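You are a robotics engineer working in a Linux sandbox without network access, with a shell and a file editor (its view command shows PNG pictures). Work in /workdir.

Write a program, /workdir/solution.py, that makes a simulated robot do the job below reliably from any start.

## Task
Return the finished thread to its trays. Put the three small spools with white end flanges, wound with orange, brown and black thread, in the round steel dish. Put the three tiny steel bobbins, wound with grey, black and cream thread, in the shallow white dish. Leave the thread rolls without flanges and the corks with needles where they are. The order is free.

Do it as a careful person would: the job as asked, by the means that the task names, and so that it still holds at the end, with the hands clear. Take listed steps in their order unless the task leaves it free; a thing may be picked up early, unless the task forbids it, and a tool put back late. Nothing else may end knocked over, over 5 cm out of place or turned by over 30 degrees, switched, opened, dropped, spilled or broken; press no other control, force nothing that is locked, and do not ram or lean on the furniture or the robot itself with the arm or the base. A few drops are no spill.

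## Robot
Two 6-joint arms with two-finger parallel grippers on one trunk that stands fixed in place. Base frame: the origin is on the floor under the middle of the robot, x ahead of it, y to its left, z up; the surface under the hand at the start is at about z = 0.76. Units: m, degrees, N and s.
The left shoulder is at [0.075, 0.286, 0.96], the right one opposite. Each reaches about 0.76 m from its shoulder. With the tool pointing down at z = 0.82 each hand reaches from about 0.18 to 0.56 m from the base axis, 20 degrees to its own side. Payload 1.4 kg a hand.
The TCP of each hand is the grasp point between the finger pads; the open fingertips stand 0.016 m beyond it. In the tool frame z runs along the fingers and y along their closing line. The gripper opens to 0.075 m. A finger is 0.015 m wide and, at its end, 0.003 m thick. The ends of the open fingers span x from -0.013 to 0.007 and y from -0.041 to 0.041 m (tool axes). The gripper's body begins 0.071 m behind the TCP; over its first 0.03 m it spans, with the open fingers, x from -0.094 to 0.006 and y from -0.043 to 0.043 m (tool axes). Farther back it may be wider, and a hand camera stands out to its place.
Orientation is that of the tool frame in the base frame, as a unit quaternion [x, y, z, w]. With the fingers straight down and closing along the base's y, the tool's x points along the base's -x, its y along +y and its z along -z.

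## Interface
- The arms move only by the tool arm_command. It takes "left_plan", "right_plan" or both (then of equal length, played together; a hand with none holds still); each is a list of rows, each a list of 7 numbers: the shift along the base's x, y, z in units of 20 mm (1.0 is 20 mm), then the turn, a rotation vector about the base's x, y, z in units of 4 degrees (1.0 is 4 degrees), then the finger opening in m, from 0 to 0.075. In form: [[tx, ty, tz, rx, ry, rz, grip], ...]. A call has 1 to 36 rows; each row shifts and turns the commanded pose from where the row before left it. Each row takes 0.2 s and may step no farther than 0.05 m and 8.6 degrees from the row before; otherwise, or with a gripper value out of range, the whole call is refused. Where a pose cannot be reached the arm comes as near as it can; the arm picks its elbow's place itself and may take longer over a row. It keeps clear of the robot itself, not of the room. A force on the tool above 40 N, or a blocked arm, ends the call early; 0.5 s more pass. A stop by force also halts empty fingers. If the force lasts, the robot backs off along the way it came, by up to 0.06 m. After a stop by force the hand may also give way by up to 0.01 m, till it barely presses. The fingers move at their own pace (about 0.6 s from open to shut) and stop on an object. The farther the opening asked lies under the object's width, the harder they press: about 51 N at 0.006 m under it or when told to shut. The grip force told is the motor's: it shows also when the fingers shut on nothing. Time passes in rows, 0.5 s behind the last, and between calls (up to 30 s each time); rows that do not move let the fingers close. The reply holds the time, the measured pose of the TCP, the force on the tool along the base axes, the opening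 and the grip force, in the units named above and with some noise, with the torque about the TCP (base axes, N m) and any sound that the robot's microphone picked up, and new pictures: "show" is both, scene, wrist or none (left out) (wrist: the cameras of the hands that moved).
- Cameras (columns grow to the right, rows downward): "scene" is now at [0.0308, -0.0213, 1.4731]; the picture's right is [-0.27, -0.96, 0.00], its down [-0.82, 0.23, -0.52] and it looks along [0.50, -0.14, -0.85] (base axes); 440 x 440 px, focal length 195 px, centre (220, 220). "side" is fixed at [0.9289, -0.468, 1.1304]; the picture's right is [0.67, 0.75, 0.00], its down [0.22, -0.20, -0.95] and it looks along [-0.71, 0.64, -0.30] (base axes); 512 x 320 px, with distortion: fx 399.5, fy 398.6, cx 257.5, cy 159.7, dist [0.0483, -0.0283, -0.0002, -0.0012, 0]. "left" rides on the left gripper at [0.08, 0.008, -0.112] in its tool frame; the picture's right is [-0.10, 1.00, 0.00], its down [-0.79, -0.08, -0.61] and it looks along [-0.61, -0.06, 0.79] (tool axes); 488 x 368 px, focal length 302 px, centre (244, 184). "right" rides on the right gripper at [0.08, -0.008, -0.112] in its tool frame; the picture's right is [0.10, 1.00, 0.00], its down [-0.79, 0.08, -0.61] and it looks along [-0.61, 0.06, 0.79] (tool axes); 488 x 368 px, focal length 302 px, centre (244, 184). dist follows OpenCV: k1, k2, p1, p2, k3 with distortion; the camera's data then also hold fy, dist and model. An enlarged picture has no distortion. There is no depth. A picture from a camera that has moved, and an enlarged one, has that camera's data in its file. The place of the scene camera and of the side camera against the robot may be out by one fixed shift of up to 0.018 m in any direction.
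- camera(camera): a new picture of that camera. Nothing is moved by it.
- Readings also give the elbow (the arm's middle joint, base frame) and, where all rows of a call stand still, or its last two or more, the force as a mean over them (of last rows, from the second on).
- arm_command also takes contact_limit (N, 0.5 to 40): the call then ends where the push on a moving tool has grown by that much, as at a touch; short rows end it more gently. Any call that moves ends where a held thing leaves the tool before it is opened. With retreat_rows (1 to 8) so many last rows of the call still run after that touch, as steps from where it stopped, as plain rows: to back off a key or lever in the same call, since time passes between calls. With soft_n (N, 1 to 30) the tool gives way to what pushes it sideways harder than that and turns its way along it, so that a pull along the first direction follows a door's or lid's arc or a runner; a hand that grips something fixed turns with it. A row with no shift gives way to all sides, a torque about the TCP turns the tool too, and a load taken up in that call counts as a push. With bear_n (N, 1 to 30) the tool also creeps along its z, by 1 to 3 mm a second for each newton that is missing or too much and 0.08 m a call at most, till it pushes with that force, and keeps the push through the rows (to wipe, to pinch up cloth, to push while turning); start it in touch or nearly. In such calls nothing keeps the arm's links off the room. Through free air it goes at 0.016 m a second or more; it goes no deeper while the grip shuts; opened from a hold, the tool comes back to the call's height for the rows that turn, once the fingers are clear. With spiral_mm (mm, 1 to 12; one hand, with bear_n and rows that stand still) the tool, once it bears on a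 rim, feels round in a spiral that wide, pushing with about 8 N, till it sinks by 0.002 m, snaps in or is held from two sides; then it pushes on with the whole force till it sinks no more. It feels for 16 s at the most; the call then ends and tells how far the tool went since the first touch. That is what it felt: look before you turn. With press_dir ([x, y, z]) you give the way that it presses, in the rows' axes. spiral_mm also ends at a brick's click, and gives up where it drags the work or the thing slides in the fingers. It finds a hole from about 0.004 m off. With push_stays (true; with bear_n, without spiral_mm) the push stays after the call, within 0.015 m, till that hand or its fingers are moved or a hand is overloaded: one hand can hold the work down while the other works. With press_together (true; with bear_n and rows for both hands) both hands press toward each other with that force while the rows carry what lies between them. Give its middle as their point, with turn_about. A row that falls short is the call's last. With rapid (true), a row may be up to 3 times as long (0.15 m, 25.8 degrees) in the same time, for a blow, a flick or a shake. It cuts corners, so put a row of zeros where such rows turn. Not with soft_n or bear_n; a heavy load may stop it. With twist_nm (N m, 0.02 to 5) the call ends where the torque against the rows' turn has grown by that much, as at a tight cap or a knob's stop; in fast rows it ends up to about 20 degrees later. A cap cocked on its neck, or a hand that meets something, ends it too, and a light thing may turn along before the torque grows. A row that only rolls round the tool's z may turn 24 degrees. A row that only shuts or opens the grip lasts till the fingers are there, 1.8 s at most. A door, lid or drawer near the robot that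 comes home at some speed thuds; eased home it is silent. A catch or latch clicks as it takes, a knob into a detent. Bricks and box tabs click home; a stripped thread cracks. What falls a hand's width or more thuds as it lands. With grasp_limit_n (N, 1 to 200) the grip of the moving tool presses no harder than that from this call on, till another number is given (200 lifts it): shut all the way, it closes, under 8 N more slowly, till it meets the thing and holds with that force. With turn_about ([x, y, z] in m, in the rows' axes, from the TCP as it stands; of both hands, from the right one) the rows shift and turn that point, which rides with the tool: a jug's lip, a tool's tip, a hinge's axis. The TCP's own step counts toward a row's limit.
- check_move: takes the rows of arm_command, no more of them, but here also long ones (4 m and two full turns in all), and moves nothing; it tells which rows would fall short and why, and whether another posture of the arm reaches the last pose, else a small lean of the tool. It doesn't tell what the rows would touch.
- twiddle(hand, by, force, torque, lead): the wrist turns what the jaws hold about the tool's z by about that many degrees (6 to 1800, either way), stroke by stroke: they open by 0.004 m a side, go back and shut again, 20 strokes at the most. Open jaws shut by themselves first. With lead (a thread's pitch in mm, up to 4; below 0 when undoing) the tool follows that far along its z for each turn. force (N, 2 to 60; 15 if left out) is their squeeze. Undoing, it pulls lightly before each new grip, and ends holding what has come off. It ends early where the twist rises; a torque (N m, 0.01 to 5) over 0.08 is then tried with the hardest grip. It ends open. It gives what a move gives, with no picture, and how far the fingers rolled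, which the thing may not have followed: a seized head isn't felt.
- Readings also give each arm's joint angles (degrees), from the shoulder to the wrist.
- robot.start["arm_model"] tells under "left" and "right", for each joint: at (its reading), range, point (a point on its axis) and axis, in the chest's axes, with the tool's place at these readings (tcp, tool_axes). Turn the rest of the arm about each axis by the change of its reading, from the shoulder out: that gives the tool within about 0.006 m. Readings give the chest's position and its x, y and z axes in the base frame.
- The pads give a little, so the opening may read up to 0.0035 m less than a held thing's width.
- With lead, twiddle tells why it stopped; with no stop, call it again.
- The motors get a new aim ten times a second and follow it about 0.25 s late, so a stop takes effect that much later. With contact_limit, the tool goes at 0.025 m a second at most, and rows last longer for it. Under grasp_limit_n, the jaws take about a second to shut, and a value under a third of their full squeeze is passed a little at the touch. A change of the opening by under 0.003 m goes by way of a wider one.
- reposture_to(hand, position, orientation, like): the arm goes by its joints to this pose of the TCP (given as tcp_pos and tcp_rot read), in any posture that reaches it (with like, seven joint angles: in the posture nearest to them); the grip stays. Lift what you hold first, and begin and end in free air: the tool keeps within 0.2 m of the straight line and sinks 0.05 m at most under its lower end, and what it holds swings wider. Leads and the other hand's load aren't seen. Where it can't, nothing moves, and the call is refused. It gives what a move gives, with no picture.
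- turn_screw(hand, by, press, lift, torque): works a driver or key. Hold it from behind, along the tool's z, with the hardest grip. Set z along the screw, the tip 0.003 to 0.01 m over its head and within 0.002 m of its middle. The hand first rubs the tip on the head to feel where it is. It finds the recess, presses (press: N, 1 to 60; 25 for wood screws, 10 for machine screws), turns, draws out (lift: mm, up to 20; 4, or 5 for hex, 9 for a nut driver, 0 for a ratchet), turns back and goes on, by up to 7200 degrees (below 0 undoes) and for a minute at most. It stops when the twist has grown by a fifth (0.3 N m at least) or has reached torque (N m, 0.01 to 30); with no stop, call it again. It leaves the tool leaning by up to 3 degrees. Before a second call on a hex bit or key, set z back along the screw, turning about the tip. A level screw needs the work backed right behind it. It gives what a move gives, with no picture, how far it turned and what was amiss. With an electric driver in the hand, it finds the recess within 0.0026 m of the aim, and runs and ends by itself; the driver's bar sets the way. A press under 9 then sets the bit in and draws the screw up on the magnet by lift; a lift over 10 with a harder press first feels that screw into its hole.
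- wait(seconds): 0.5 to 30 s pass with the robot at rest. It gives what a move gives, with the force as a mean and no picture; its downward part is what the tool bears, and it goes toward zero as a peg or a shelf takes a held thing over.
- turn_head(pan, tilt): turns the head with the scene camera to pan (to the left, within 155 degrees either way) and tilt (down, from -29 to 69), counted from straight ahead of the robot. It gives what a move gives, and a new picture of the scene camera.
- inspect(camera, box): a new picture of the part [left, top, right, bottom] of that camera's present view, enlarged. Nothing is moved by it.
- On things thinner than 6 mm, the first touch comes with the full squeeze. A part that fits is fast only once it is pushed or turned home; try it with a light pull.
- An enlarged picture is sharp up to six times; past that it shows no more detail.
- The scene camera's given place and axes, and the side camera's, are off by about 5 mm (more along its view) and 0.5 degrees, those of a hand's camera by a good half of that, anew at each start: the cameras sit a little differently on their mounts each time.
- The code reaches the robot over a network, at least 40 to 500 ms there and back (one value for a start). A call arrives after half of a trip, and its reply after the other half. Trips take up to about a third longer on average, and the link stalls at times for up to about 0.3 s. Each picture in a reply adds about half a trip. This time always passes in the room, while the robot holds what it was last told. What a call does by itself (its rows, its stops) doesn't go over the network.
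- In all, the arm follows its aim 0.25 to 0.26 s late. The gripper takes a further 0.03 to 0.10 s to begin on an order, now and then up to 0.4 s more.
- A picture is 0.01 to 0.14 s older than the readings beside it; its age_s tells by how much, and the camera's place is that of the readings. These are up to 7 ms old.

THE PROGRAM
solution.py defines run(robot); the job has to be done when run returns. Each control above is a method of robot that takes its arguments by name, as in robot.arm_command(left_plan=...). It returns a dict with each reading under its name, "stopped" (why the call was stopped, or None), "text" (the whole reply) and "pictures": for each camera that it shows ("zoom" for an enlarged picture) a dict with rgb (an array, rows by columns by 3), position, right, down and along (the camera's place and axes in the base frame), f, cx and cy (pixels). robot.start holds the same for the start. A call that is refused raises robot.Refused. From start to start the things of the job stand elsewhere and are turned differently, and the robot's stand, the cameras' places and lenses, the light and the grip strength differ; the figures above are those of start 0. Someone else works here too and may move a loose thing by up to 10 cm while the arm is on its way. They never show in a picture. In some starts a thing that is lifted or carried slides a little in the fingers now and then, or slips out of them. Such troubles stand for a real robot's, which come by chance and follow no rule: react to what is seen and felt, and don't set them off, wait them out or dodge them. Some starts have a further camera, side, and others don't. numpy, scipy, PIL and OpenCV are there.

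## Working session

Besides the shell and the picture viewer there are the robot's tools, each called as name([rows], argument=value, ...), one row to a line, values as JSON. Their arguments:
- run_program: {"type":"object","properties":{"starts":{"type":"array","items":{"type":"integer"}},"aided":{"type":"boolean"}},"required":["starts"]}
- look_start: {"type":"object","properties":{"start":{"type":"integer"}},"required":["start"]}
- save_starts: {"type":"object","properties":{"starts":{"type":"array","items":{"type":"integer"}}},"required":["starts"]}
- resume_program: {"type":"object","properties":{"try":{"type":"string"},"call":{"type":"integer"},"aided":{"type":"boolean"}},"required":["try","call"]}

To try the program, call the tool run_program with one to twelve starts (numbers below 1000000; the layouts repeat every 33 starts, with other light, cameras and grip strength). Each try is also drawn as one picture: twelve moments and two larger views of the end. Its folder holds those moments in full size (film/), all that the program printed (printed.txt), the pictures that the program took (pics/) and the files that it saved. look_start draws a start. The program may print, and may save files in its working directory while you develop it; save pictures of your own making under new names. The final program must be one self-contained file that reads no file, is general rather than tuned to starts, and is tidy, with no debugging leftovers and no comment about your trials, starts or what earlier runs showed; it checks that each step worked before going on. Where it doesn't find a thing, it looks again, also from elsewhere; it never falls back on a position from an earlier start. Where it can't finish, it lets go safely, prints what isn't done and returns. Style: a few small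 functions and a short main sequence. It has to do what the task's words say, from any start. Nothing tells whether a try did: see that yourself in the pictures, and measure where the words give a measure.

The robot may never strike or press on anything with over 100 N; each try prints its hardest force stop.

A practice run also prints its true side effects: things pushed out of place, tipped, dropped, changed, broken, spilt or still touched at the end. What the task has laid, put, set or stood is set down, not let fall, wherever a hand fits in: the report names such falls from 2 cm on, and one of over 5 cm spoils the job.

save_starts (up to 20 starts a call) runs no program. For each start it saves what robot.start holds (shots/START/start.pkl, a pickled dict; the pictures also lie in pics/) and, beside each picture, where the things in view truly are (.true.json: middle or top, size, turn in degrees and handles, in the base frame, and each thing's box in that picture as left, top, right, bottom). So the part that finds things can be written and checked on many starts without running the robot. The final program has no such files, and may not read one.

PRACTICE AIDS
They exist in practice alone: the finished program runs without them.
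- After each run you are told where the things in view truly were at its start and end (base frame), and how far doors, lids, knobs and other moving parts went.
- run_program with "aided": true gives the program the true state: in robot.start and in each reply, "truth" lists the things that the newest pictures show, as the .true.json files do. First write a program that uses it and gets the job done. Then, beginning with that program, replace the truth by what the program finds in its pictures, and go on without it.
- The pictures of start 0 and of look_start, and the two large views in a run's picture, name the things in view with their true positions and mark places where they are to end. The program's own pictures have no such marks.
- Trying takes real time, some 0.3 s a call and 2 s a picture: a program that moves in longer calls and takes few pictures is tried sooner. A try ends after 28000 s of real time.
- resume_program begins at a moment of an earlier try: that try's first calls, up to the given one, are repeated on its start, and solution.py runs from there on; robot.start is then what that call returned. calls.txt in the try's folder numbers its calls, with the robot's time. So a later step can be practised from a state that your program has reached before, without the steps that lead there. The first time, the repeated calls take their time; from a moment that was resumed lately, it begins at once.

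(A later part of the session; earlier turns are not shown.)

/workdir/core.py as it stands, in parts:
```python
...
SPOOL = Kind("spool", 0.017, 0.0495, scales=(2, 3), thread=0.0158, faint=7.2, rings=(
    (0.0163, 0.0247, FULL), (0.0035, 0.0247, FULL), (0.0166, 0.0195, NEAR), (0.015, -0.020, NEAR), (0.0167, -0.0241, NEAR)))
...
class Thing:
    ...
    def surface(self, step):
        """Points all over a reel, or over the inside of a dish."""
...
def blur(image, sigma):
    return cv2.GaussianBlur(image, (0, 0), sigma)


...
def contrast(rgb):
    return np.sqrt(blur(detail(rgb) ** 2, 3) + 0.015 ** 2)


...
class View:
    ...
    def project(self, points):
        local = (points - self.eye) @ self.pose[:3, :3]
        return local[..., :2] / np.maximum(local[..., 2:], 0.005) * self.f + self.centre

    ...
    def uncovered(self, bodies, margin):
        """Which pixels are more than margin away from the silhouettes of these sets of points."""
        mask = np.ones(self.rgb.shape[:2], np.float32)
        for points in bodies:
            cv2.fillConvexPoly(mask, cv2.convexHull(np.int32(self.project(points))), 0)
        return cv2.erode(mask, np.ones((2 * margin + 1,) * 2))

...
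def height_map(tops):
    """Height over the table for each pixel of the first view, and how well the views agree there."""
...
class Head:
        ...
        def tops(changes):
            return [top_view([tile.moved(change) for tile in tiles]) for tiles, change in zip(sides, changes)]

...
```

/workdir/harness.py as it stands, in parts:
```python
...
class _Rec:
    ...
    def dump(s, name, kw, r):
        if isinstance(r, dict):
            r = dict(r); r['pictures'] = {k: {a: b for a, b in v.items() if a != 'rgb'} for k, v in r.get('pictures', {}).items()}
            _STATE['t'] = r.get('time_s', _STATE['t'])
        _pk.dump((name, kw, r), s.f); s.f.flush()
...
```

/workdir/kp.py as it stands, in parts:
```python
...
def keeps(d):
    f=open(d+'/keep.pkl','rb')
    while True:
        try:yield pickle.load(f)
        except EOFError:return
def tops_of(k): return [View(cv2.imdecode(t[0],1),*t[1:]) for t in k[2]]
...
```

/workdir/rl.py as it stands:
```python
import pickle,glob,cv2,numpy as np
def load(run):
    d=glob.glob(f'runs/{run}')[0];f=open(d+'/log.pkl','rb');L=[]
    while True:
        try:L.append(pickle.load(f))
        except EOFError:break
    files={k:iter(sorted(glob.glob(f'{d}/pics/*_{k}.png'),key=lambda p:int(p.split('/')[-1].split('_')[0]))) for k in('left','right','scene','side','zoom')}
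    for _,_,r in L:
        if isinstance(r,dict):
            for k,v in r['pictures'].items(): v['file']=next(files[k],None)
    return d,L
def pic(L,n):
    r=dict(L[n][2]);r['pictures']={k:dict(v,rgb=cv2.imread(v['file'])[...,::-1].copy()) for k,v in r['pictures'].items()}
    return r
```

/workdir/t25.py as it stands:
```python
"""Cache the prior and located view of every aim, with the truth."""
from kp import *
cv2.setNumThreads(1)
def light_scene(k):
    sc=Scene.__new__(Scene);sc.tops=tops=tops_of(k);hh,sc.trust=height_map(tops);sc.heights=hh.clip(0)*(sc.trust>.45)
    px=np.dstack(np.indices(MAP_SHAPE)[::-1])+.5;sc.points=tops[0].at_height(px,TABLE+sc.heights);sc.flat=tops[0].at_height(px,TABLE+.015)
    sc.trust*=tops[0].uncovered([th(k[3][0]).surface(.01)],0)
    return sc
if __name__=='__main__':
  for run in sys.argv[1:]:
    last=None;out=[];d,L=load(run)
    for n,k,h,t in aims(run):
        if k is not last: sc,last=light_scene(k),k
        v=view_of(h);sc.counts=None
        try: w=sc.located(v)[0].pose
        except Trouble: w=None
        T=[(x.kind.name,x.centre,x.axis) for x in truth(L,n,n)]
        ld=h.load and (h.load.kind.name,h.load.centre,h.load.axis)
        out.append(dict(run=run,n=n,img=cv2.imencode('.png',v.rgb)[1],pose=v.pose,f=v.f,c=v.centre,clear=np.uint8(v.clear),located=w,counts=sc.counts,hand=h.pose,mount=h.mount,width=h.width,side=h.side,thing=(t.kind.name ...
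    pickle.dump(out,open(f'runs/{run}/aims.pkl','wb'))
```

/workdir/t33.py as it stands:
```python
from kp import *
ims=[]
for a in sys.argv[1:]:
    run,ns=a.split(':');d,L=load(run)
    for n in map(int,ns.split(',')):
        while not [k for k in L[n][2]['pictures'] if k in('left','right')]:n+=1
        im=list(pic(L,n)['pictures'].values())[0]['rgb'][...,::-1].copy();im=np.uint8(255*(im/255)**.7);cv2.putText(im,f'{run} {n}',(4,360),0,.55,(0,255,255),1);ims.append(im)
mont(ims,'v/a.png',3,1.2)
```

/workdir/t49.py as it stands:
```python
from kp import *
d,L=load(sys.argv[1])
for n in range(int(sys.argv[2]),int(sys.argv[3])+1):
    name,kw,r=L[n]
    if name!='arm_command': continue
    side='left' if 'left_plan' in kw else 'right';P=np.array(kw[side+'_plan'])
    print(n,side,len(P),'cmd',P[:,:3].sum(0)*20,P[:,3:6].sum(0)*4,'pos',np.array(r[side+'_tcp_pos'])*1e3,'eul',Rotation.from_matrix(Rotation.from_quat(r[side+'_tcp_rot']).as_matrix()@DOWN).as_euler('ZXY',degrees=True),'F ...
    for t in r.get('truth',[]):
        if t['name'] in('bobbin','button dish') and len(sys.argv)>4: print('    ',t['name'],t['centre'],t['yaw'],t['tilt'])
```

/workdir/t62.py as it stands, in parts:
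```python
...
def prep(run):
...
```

View /workdir/v/a.png

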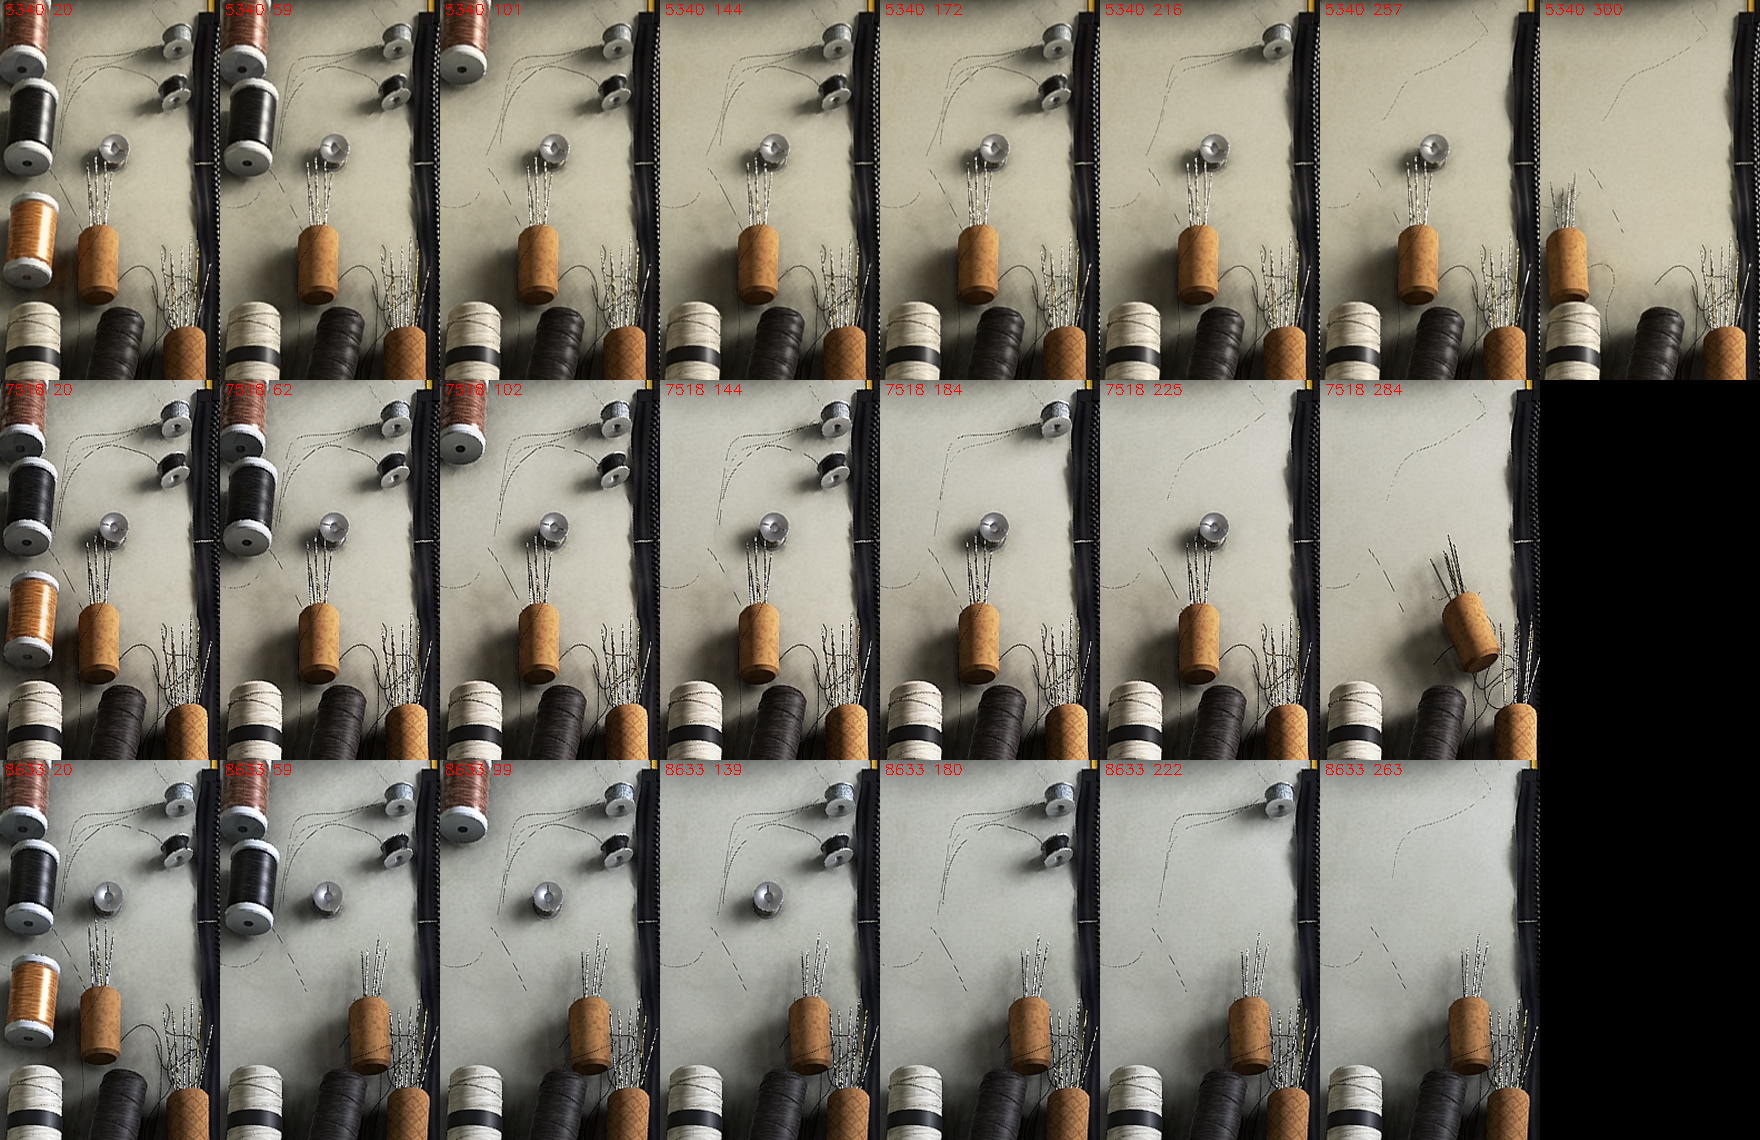

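```bash
cd /workdir && head -24 runs/019_start8633/dev.txt | cut -c1-200; python t49.py 019_start8633 21 36;  python t33.py 019_start8633:23,25,27,28,33,34,35,36 2>&1 | tail -1; python - <<'E'
from rl import *
d,L=load('019_start8633');print([n for n in range(60) if 'left' in L[n][2]['pictures']])
E
```

```text
[20 14s] SCENE (40, 58) st[416.1 187.9  21.1]U 0.42 | wh[553.9 167.3  12. ]U 0.78 | sp[421.1  52.6  17. ]173/0 21.19 | sp[487.4  57.9  17. ]176/0 13.02 | sp[341.4  51.7  17. ]173/0 9.92 | bo[419.2  -1
[20 14s] GRASP left [341.6  54.2  21.8 -96.2   0.   -6.2] open 56 cost 4.6
[20 14s]   shift z129 [0. 0. 0.] F [1.6, 1.2, 0.2]
[23 42s]   look [96, 105, 111] off [ 8.4 10.6  2.2] skew [ 0.4 -0.2  2.6] at [349.7  65.1  92.8 -93.6  -0.2  -5.5]
[23 42s]   fit spool [1.1 1.8 0.3] 0.47 0.32
[25 47s]   look [60, 60, 80] off [ 8.7 10.2  1.1] skew [ 0.4 -0.2  2.7] at [342.9  55.2  61.6 -96.1   0.1  -6.2]
[25 47s]   fit spool [1.1 2.  0.3] 0.50 0.39
[26 50s]   shift z58 [-0.5  0.1 -0.5] F [0.8, -1.1, -0.1]
[27 51s]   look [55, 55, 58] off [8.5 9.7 1.8] skew [ 0.5 -0.3  2.7] at [341.9  55.8  58.2 -96.3  -0.   -5.9]
[27 51s]   fit spool [0.7 1.5 0.2] 0.47 0.32
[27 51s]   shift z56 [-0.5  0.1  2.3] F [0.0, 1.1, 0.2]
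[28 56s]   shift z22 [-0.3 -0.3 -0.6] F [-0.5, -0.2, 1.0]
[29 58s]   grip 0.0 -> 50.3 [341.5  53.6  21.3 -96.3   0.1  -5.9]
[29 58s] RELEASE steel dish [ 432.1  224.2   39.6 -111.6   -0.6   -2.1] cost 0.3
[30 62s]   shift z85 [ 0.3  0.4 -0.7] F [-0.7, 1.0, -0.1]
[33 69s]   fit steel dish [-2.4 -3.3 -1.1] 0.75 0.78
[35 73s]   fit steel dish [-0.2 -0.6 -0.2] 0.66 0.50
[36 76s]   shift z65 [0.1 0.3 1.2] F [-1.7, 0.7, -0.7]
[37 80s]   shift z40 [ 0.3 -0.3 -1.2] F [2.2, -0.2, 0.1]
[37 80s]   shift z40 [ 0.   0.  -1.2] F [2.2, -0.2, 0.1]
[38 81s]   grip 59.3 -> 59.4 [ 431.6  224.3   38.7 -111.5   -1.3   -1.9]
[39 85s]   shift z96 [ 1.4  0.6 -0.1] F [-2.8, -0.3, -0.6]
[40 89s]   grip 0.0 -> 0.0 [ 433.8  223.8   95.7 -111.7   -1.1   -1.7]
[59 101s] SCENE (40, 58) st[416.2 188.1  21.1]U 0.35 | wh[554.  167.3  12. ]U 0.79 | sp[421.2  52.7  17. ]174/0 20.82 | sp[487.6  57.8  17. ]175/0 12.92 | sp[420.6 197.9  31. ]160/0 9.65 | bo[487.7 -5
21 left 28 cmd [  12.2 -315.1   -0. ] [ -4.3  -3.9 -96.5] pos [341.5  54.7 890.7] eul [-96.2   0.1  -6.4] F [-1.3, 1.6, -0.2] J [44.2, 26.6, 0.0, 91.2, 58.1, 85.0, -51.8]
22 left 10 cmd [  0.1  -0.5 -38.9] [ 0.3  0.1 -0.1] pos [341.3  54.5 850.6] eul [-96.2  -0.4  -5.9] F [0.4, 0.2, -0.2] J [44.2, 29.9, 0.0, 95.8, 50.9, 85.0, -51.9]
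23 left 1 cmd [0. 0. 0.] [0. 0. 0.] pos [341.3  54.5 850.6] eul [-96.2  -0.4  -5.9] F [-0.5, 0.0, 0.3] J [44.2, 29.9, 0.0, 95.8, 50.9, 85.0, -51.9]
24 left 10 cmd [ -6.9  -9.1 -30.8] [-0.6 -0.2 -2.7] pos [334.2  45.1 820.4] eul [-98.8   0.   -6.7] F [0.3, -1.0, -0.8] J [45.9, 32.3, 0.0, 99.6, 44.1, 84.7, -52.7]
25 left 1 cmd [0. 0. 0.] [0. 0. 0.] pos [334.2  45.  820.5] eul [-98.8   0.   -6.7] F [0.9, -0.2, -0.1] J [45.9, 32.3, 0.0, 99.6, 44.1, 84.7, -52.7]
26 left 9 cmd [-0.2  1.  -3.5] [0. 0. 0.] pos [333.5  46.1 816.5] eul [-99.   -0.2  -6.4] F [0.8, -1.1, -0.1] J [45.9, 32.6, 0.0, 100.0, 43.6, 84.7, -52.9]
27 left 1 cmd [0. 0. 0.] [0. 0. 0.] pos [333.4  46.1 816.4] eul [-99.   -0.2  -6.4] F [0.0, 1.1, 0.2] J [45.9, 32.6, 0.0, 100.0, 43.6, 84.7, -52.9]
28 left 13 cmd [  0.5  -0.1 -36.3] [0. 0. 0.] pos [333.6  45.7 779.5] eul [-99.   -0.2  -6.4] F [-0.5, -0.2, 1.0] J [45.9, 37.0, 0.0, 102.5, 36.7, 84.7, -52.9]
29 left 3 cmd [0. 0. 0.] [0. 0. 0.] pos [333.7  45.4 779.7] eul [-99.   -0.1  -6.5] F [0.2, -0.7, 0.2] J [45.9, 37.0, 0.0, 102.5, 36.7, 84.7, -52.9]
30 left 16 cmd [ 0.   0.  63.3] [0. 0. 0.] pos [334.   45.8 842.3] eul [-99.   -0.1  -6.5] F [-0.7, 1.0, -0.1] J [45.9, 30.2, 0.0, 97.5, 48.6, 84.7, -53.0]
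31 left 15 cmd [ 90.3 170.2   0.7] [  3.8  -0.3 -15.3] pos [423.9 214.1 844.2] eul [-114.4   -0.7   -3.1] F [-0.9, 0.3, -0.2] J [18.7, 28.0, 0.0, 100.7, 52.4, 87.0, -95.7]
32 left 9 cmd [ 0.4  1.9 -1.2] [ 0.3 -0.2  0. ] pos [425.  215.7 843.6] eul [-114.4   -0.8   -2.7] F [2.4, -1.4, 0.0] J [18.5, 28.1, 0.0, 100.8, 52.2, 87.3, -95.9]
33 left 1 cmd [0. 0. 0.] [0. 0. 0.] pos [424.9 215.8 843.6] eul [-114.4   -0.8   -2.7] F [1.1, -1.1, 0.6] J [18.5, 28.1, 0.0, 100.8, 52.2, 87.3, -95.9]
34 left 10 cmd [ -2.2  -2.4 -17.4] [-0.8  0.5  0. ] pos [422.4 214.4 825.1] eul [-114.2   -1.2   -3.6] F [1.7, -0.5, -0.8] J [18.4, 29.8, 0.0, 102.6, 49.1, 86.6, -95.8]
35 left 1 cmd [0. 0. 0.] [0. 0. 0.] pos [422.4 214.4 825.1] eul [-114.2   -1.2   -3.6] F [0.8, -0.3, -1.7] J [18.4, 29.8, 0.0, 102.6, 49.1, 86.6, -95.8]
36 left 9 cmd [-0.2 -1.3 -4.2] [0. 0. 0.] pos [422.3 213.4 822.1] eul [-114.2   -1.2   -3.5] F [-1.7, 0.7, -0.7] J [18.7, 30.2, 0.0, 102.9, 48.3, 86.7, -95.6]
[0, 23, 25, 27, 33, 35]
```

```bash
cd /workdir && python t33.py 019_start8633:23,27,33 019_start7518:246,248,251 || python - <<'E'
from rl import *
d,L=load('019_start7518');print([n for n in range(240,270) if 'left' in L[n][2]['pictures']])
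E
```

```text
(no output)
```

View /workdir/v/a.png

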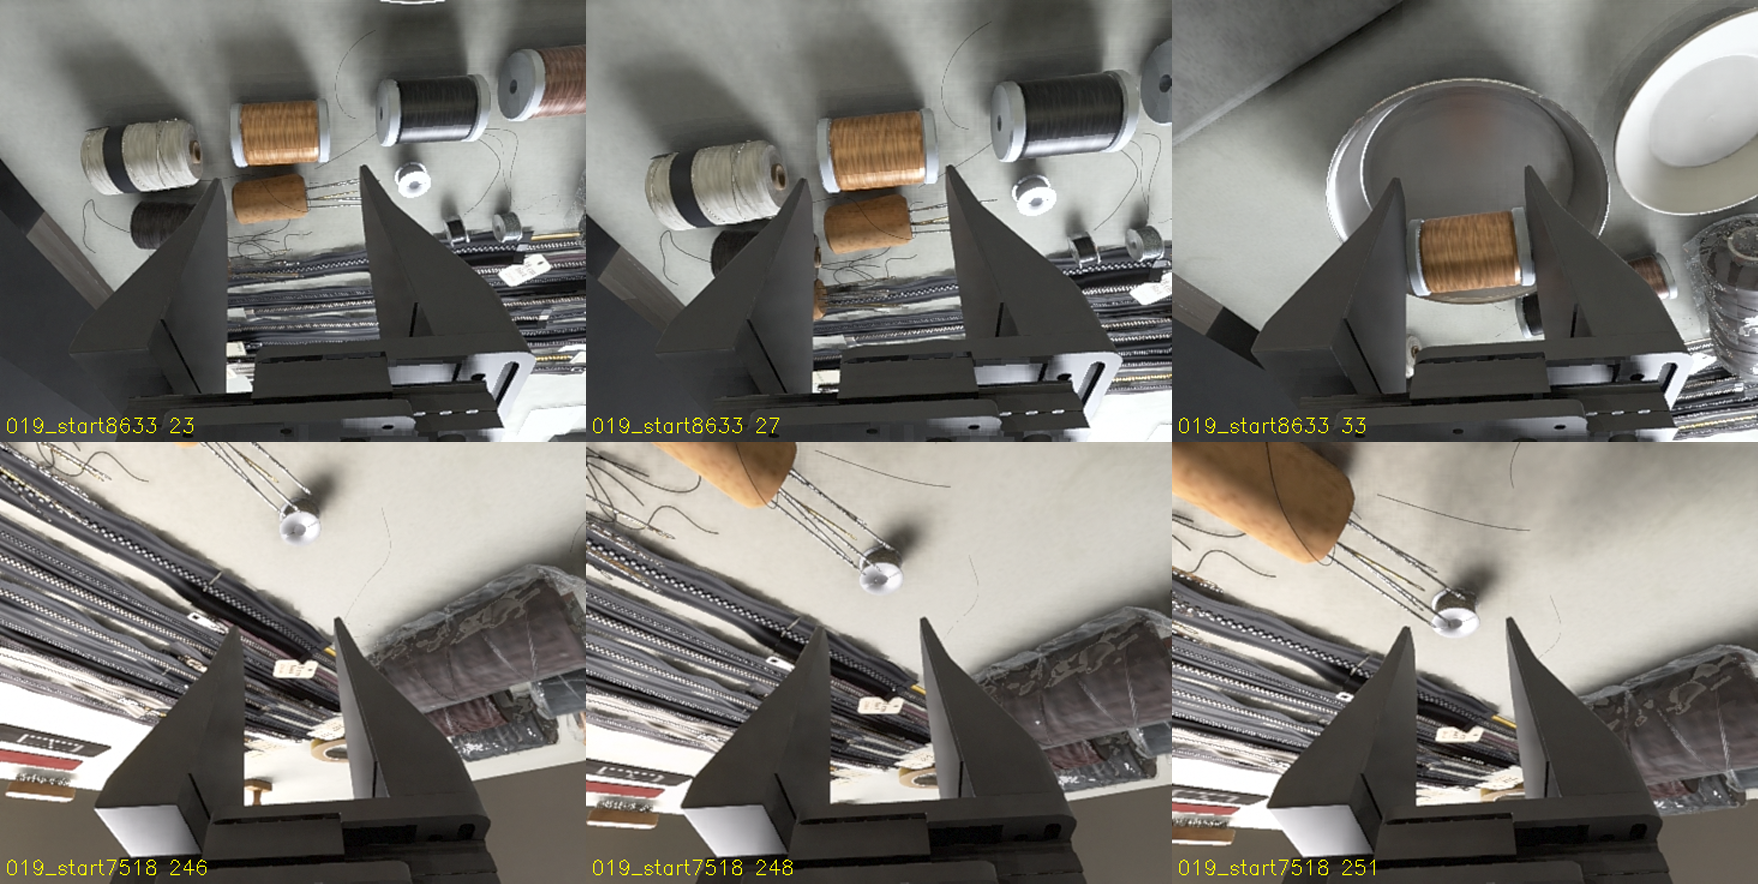

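```bash
cd /workdir && cat > t65.py <<'E'
from t62 import *
cols=[]
for run in sys.argv[1:]:
    hands,S=prep(run);sc,reel=S[0];top=sc.tops[0]
    c=np.r_[sc.dishes[SPOOL].centre[:2],0]+[-.065,-.185,.78];x,y=top.project(c).astype(int);sl=np.s_[y-110:y+110,x-95:x+95]
    val=contrast(top.rgb)*(.8-sc.trust);unc=top.uncovered([t.surface(.002) for t in(*sc.dishes.values(),*sc.reels)],4)
    tg=np.float32(val>.022)*unc
    A=top.rgb[sl][...,::-1].copy();B=cv2.applyColorMap(np.uint8(np.clip(sc.heights[sl]*unc[sl]/.05,0,1)*255),cv2.COLORMAP_JET)
    C=cv2.applyColorMap(np.uint8(np.clip(val[sl]*unc[sl]/.044,0,1)*255),cv2.COLORMAP_JET)
    D=np.dstack([np.uint8(tg[sl]*120)]*3);D[...,2][blur(tg,6)[sl]>.7]=255
    cols.append(np.vstack([A,B,C,D]))
cv2.imwrite('v/a.png',np.hstack(cols))
E
python t65.py 019_start{5340,7518,8633,2057,4229,1026} 020_start{252939,549334,265222,469625}
```

```text
(no output)
```

View /workdir/v/a.png

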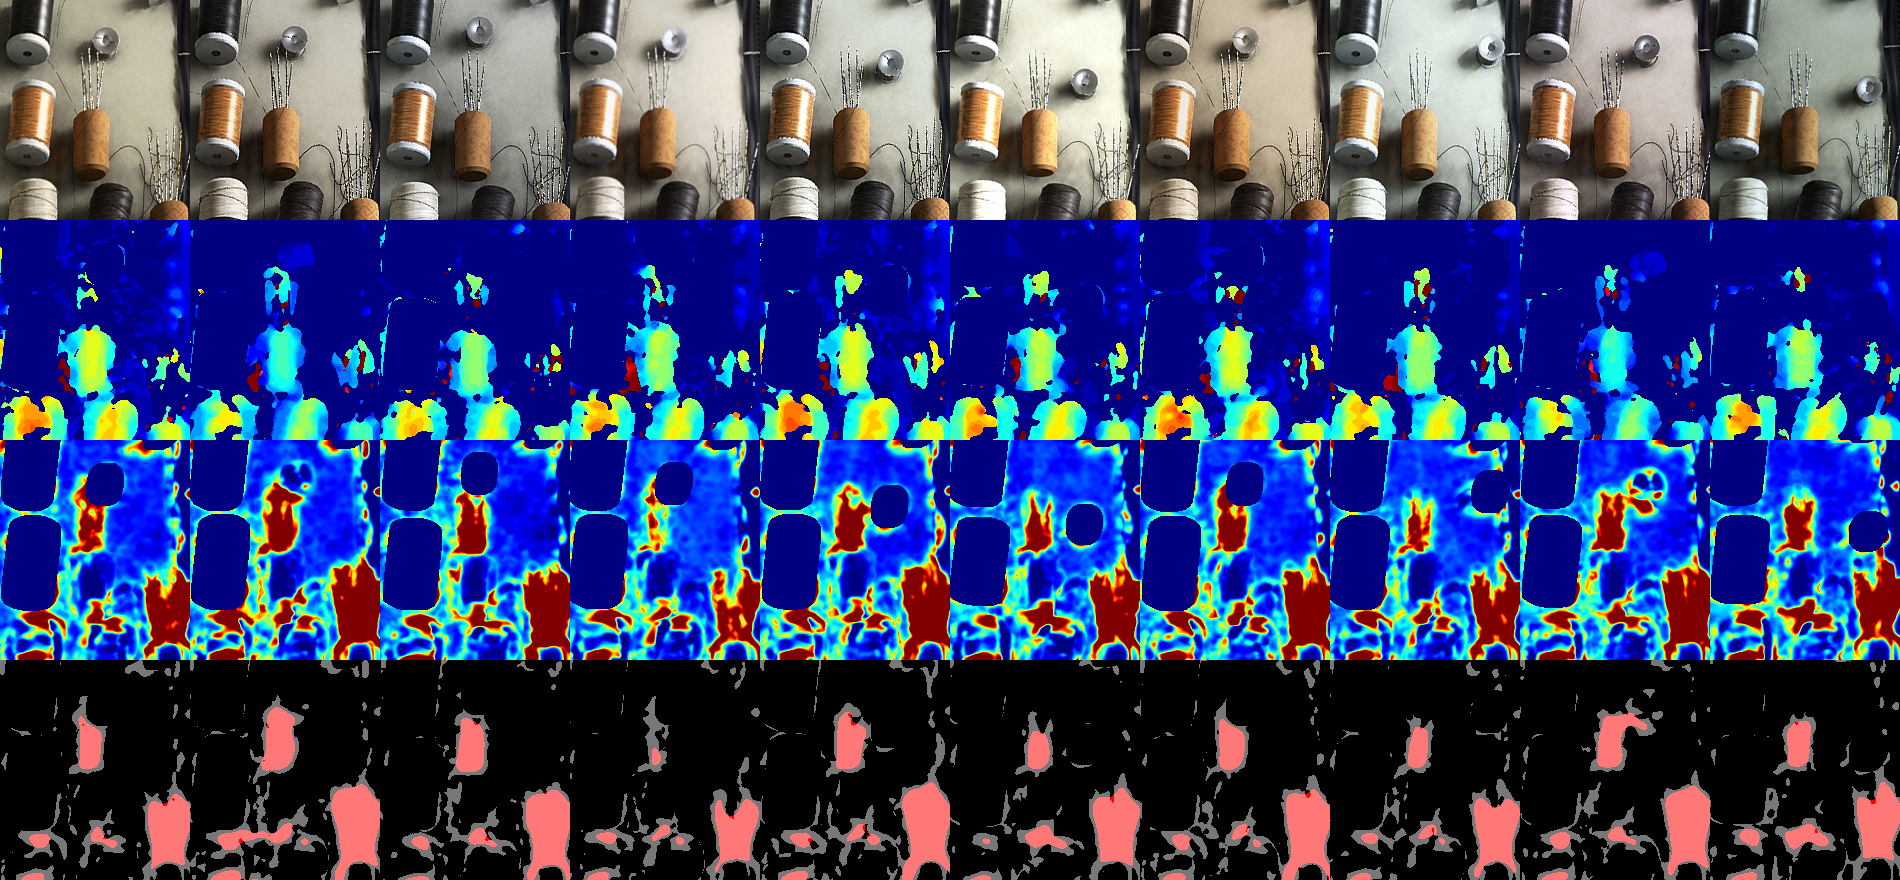

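```bash
cd /workdir && cat > t66.py <<'E'
from t62 import *
cols=[];H=[]
def get(run):
    f=f'v/r66_{run}.pkl'
    if not os.path.exists(f):
        d,L=load(run);k=next(keeps(d));pickle.dump(height_map(tops_of(k)),open(f,'wb'))
    return pickle.load(open(f,'rb'))
if __name__=='__main__':
  for run in sys.argv[1:]:
    hands,S=prep(run);sc,reel=S[0];top=sc.tops[0]
    c=np.r_[sc.dishes[SPOOL].centre[:2],0]+[-.065,-.185,.78];x,y=top.project(c).astype(int);sl=np.s_[y-110:y+110,x-95:x+95]
    grey=cv2.cvtColor(top.rgb,cv2.COLOR_RGB2GRAY);thin=np.sqrt(blur(np.log((np.float32(grey)+20)/(np.float32(cv2.medianBlur(grey,9))+20))**2,3))
    unc=top.uncovered([t.surface(.002) for t in(*sc.dishes.values(),*sc.reels)],4)
    A=top.rgb[sl][...,::-1].copy();B=cv2.applyColorMap(np.uint8(np.clip(thin[sl]*unc[sl]/.15,0,1)*255),cv2.COLORMAP_JET)
    C=cv2.applyColorMap(np.uint8(np.clip((thin*(.8-sc.trust))[sl]*unc[sl]/.044,0,1)*255),cv2.COLORMAP_JET)
    cols.append(np.vstack([A,B,C]))
    h,t=get(run);H.append(cv2.resize(cv2.applyColorMap(np.uint8(np.clip((h+.01)/.03,0,1)*255),cv2.COLORMAP_JET)*(t>.45)[...,None],(380,296),interpolation=0))
  cv2.imwrite('v/a.png',np.vstack([np.hstack(cols),np.hstack(H[:5]),np.hstack(H[5:])]))
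E
python t66.py 019_start{5340,7518,8633,2057,4229,1026} 020_start{252939,549334,265222,469625}
```

```text
(no output)
```

View /workdir/v/a.png

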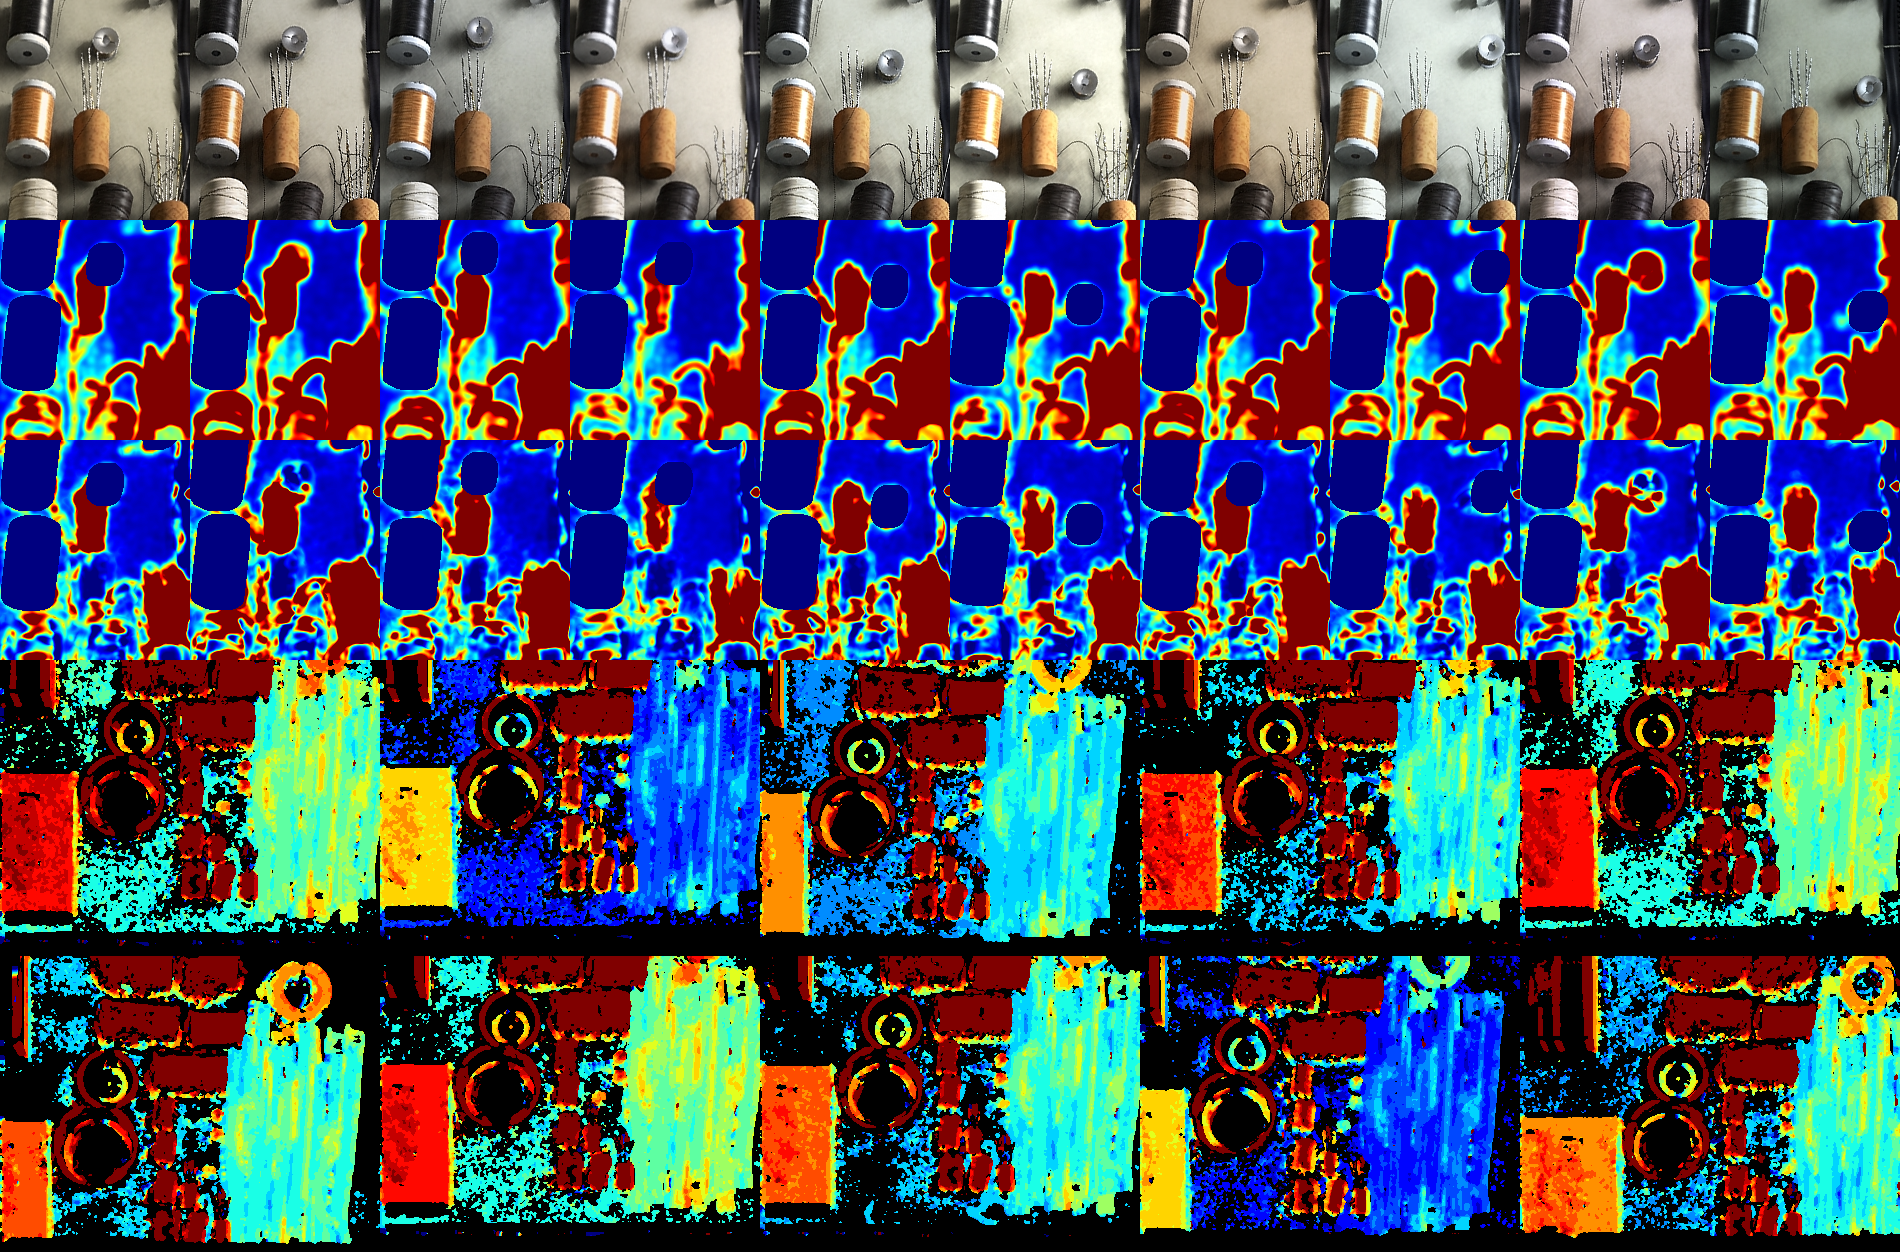

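```bash
cd /workdir && cat > t67.py <<'E'
from t66 import *
runs=sys.argv[1:]
with Pool(2) as p: H=p.map(get,runs)
cols=[]
for run,(h,t) in zip(runs,H):
    x=h[t>.5]*1e3;print(run,np.percentile(x,[1,2,4,6,8,12,20,30,40]).round(),'%.1f %.1f'%(np.percentile(x,np.arange(2,12)).mean(),np.sort(x)[len(x)//50:int(len(x)*.4)].mean()))
    hands,S=prep(run);sc,reel=S[0];top=sc.tops[0]
    c=np.r_[sc.dishes[SPOOL].centre[:2],0]+[-.065,-.185,.78];x,y=top.project(c).astype(int);sl=np.s_[y-110:y+110,x-95:x+95]
    grey=cv2.cvtColor(top.rgb,cv2.COLOR_RGB2GRAY);thin=np.sqrt(blur(np.log((np.float32(grey)+20)/(np.float32(cv2.medianBlur(grey,9))+20))**2,3))
    unc=top.uncovered([t.surface(.002) for t in(*sc.dishes.values(),*sc.reels)],0)
    tg=np.float32(thin*(.8-sc.trust)>.04)*unc
    m=cv2.dilate(np.uint8(blur(tg,6)>.7),cv2.getStructuringElement(cv2.MORPH_ELLIPSE,(11,11)))
    A=top.rgb[...,::-1].copy();cv2.drawContours(A,cv2.findContours(np.uint8(tg),cv2.RETR_LIST,1)[0],-1,(0,200,0),1);cv2.drawContours(A,cv2.findContours(m,cv2.RETR_LIST,1)[0],-1,(0,0,255),1)
    cols.append(A[y-220:y+130,x-95:x+95])
cv2.imwrite('v/a.png',np.vstack([np.hstack(cols[:10]),np.hstack(cols[10:])]))
E
python t67.py $(ls runs | grep -E "020_|019_")
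```

```text
019_start1026 [-2.  0.  0.  0.  0.  2.  2.  2.  4.] 0.4 2.0
019_start10861 [-4. -2. -2. -2. -2.  0.  0.  2.  4.] -1.6 0.6
019_start2057 [-4. -2.  0.  0.  0.  0.  2.  2.  2.] -0.4 1.0
019_start3115 [-2. -2. -2.  0.  0.  0.  2.  2.  4.] -0.6 1.1
019_start4229 [0. 2. 2. 2. 2. 2. 4. 4. 4.] 2.0 3.2
019_start5340 [0. 0. 2. 2. 2. 2. 4. 4. 4.] 1.8 3.2
019_start6406 [-4. -2. -2.  0.  0.  0.  2.  2.  4.] -0.6 1.3
019_start7518 [-8. -6. -6. -6. -6. -6. -4. -4. -4.] -6.0 -4.8
019_start8633 [-4. -2. -2. -2. -2. -2.  0.  0.  2.] -2.0 -0.7
019_start9748 [-2. -2.  0.  0.  0.  0.  2.  2.  4.] -0.4 1.1
020_start252939 [0. 0. 2. 2. 2. 2. 4. 4. 6.] 1.8 3.7
020_start265222 [-8. -8. -6. -6. -6. -6. -6. -4. -4.] -6.2 -5.2
020_start44593 [-2. -2.  0.  0.  0.  0.  2.  2.  4.] -0.4 1.1
020_start469625 [-4. -2. -2.  0.  0.  0.  2.  2.  4.] -0.8 1.5
020_start486691 [-4. -2. -2.  0.  0.  0.  2.  2.  4.] -0.6 1.6
020_start549334 [-2. -2.  0.  0.  0.  0.  2.  2.  4.] -0.4 1.4
020_start583767 [-2. -2.  0.  0.  0.  2.  2.  2.  4.] -0.2 1.8
020_start611033 [-4. -2. -2. -2. -2.  0.  0.  2.  2.] -2.0 0.1
020_start798089 [-2. -2.  0.  0.  0.  0.  2.  2.  4.] -0.2 1.5
020_start839014 [-2. -2. -2. -2.  0.  0.  0.  0.  2.] -1.2 -0.0
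```

View /workdir/v/a.png

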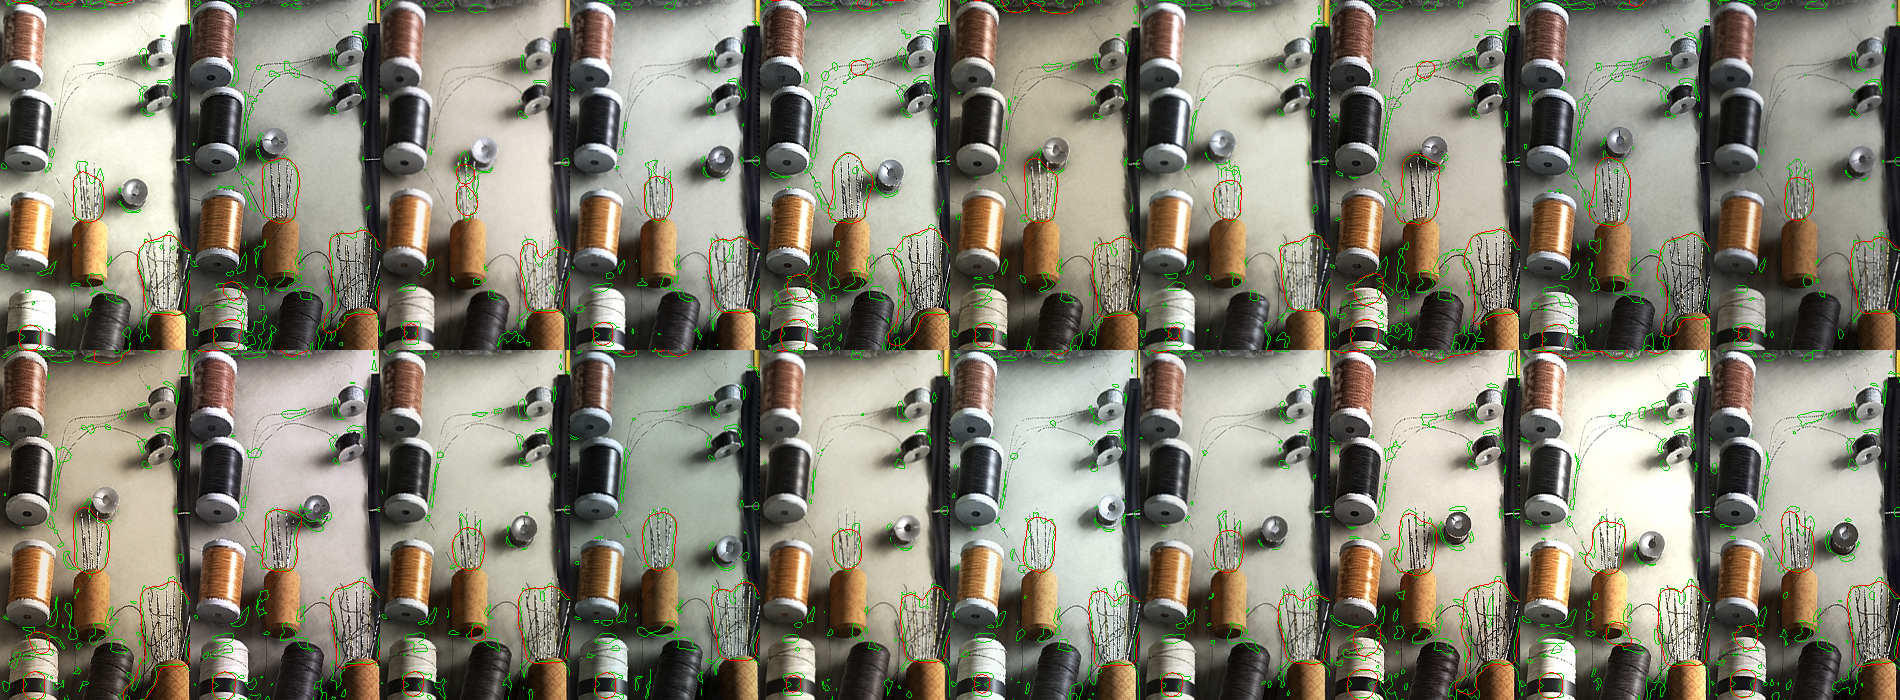

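```bash
cd /workdir && python - <<'E'
from rl import *
d,L=load('018_start17');seen={}
for n in range(0,40):
    for t in L[n][2].get('truth',[]):
        if any(w in t['name'] for w in('needle','cork','roll','bobbin dish')) and t['centre'][0]<.45 and abs(t['centre'][1])<.2: seen[t['name'],tuple(np.round(t['centre'],3))]=t
for t in seen.values(): print({k:v for k,v in t.items() if k not in('box','boxes','camera','handles')})
E
```

```text
{'name': 'bobbin dish', 'centre': [0.405, 0.13, 0.781], 'size': [0.15, 0.146, 0.042], 'yaw': -90.0, 'tilt': 0, 'foot_top_z': [0.76, 0.802]}
{'name': 'sewing needle', 'centre': [0.296, -0.111, 0.787], 'size': [0.01, 0.004, 0.066], 'yaw': 56.0, 'tilt': 90, 'foot_top_z': [0.782, 0.792]}
{'name': 'sewing needle', 'centre': [0.291, -0.102, 0.785], 'size': [0.011, 0.007, 0.057], 'yaw': 57.0, 'tilt': 90, 'foot_top_z': [0.779, 0.791]}
{'name': 'sewing needle', 'centre': [0.294, -0.116, 0.781], 'size': [0.007, 0.006, 0.061], 'yaw': 56.0, 'tilt': 90, 'foot_top_z': [0.778, 0.785]}
{'name': 'sewing needle', 'centre': [0.289, -0.121, 0.779], 'size': [0.011, 0.013, 0.05], 'yaw': 57.0, 'tilt': 90, 'foot_top_z': [0.773, 0.785]}
{'name': 'sewing needle', 'centre': [0.295, -0.108, 0.78], 'size': [0.006, 0.002, 0.063], 'yaw': 56.0, 'tilt': 90, 'foot_top_z': [0.777, 0.783]}
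{'name': 'sewing needle', 'centre': [0.294, -0.098, 0.777], 'size': [0.008, 0.01, 0.062], 'yaw': 57.0, 'tilt': 90, 'foot_top_z': [0.773, 0.781]}
{'name': 'sewing needle', 'centre': [0.289, -0.112, 0.774], 'size': [0.006, 0.002, 0.053], 'yaw': 57.0, 'tilt': 90, 'foot_top_z': [0.771, 0.777]}
{'name': 'sewing needle', 'centre': [0.293, -0.103, 0.772], 'size': [0.003, 0.003, 0.06], 'yaw': 57.0, 'tilt': 90, 'foot_top_z': [0.77, 0.774]}
{'name': 'sewing needle', 'centre': [0.358, -0.048, 0.785], 'size': [0.011, 0.005, 0.05], 'yaw': 43.0, 'tilt': 90, 'foot_top_z': [0.779, 0.791]}
{'name': 'sewing needle', 'centre': [0.358, -0.054, 0.785], 'size': [0.008, 0.003, 0.049], 'yaw': 43.0, 'tilt': 90, 'foot_top_z': [0.781, 0.789]}
{'name': 'sewing needle', 'centre': [0.359, -0.044, 0.777], 'size': [0.008, 0.005, 0.052], 'yaw': 43.0, 'tilt': 90, 'foot_top_z': [0.773, 0.781]}
{'name': 'plain needle cork', 'centre': [0.317, -0.05, 0.774], 'size': [0.028, 0.028, 0.046], 'yaw': 52.0, 'tilt': 90, 'foot_top_z': [0.76, 0.788]}
{'name': 'linen thread roll', 'centre': [0.254, -0.005, 0.779], 'size': [0.038, 0.038, 0.057], 'yaw': -92.0, 'tilt': 90, 'foot_top_z': [0.76, 0.798]}
{'name': 'linen thread roll', 'centre': [0.252, -0.062, 0.777], 'size': [0.033, 0.033, 0.058], 'yaw': -102.0, 'tilt': 90, 'foot_top_z': [0.76, 0.793]}
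{'name': 'sewing needle', 'centre': [0.353, -0.05, 0.779], 'size': [0.005, 0.007, 0.039], 'yaw': 46.0, 'tilt': 90, 'foot_top_z': [0.777, 0.782]}
{'name': 'sewing needle', 'centre': [0.354, -0.047, 0.771], 'size': [0.002, 0.006, 0.042], 'yaw': 45.0, 'tilt': 90, 'foot_top_z': [0.77, 0.773]}
{'name': 'sewing needle', 'centre': [0.357, -0.056, 0.775], 'size': [0.005, 0.007, 0.048], 'yaw': 42.0, 'tilt': 90, 'foot_top_z': [0.773, 0.778]}
```

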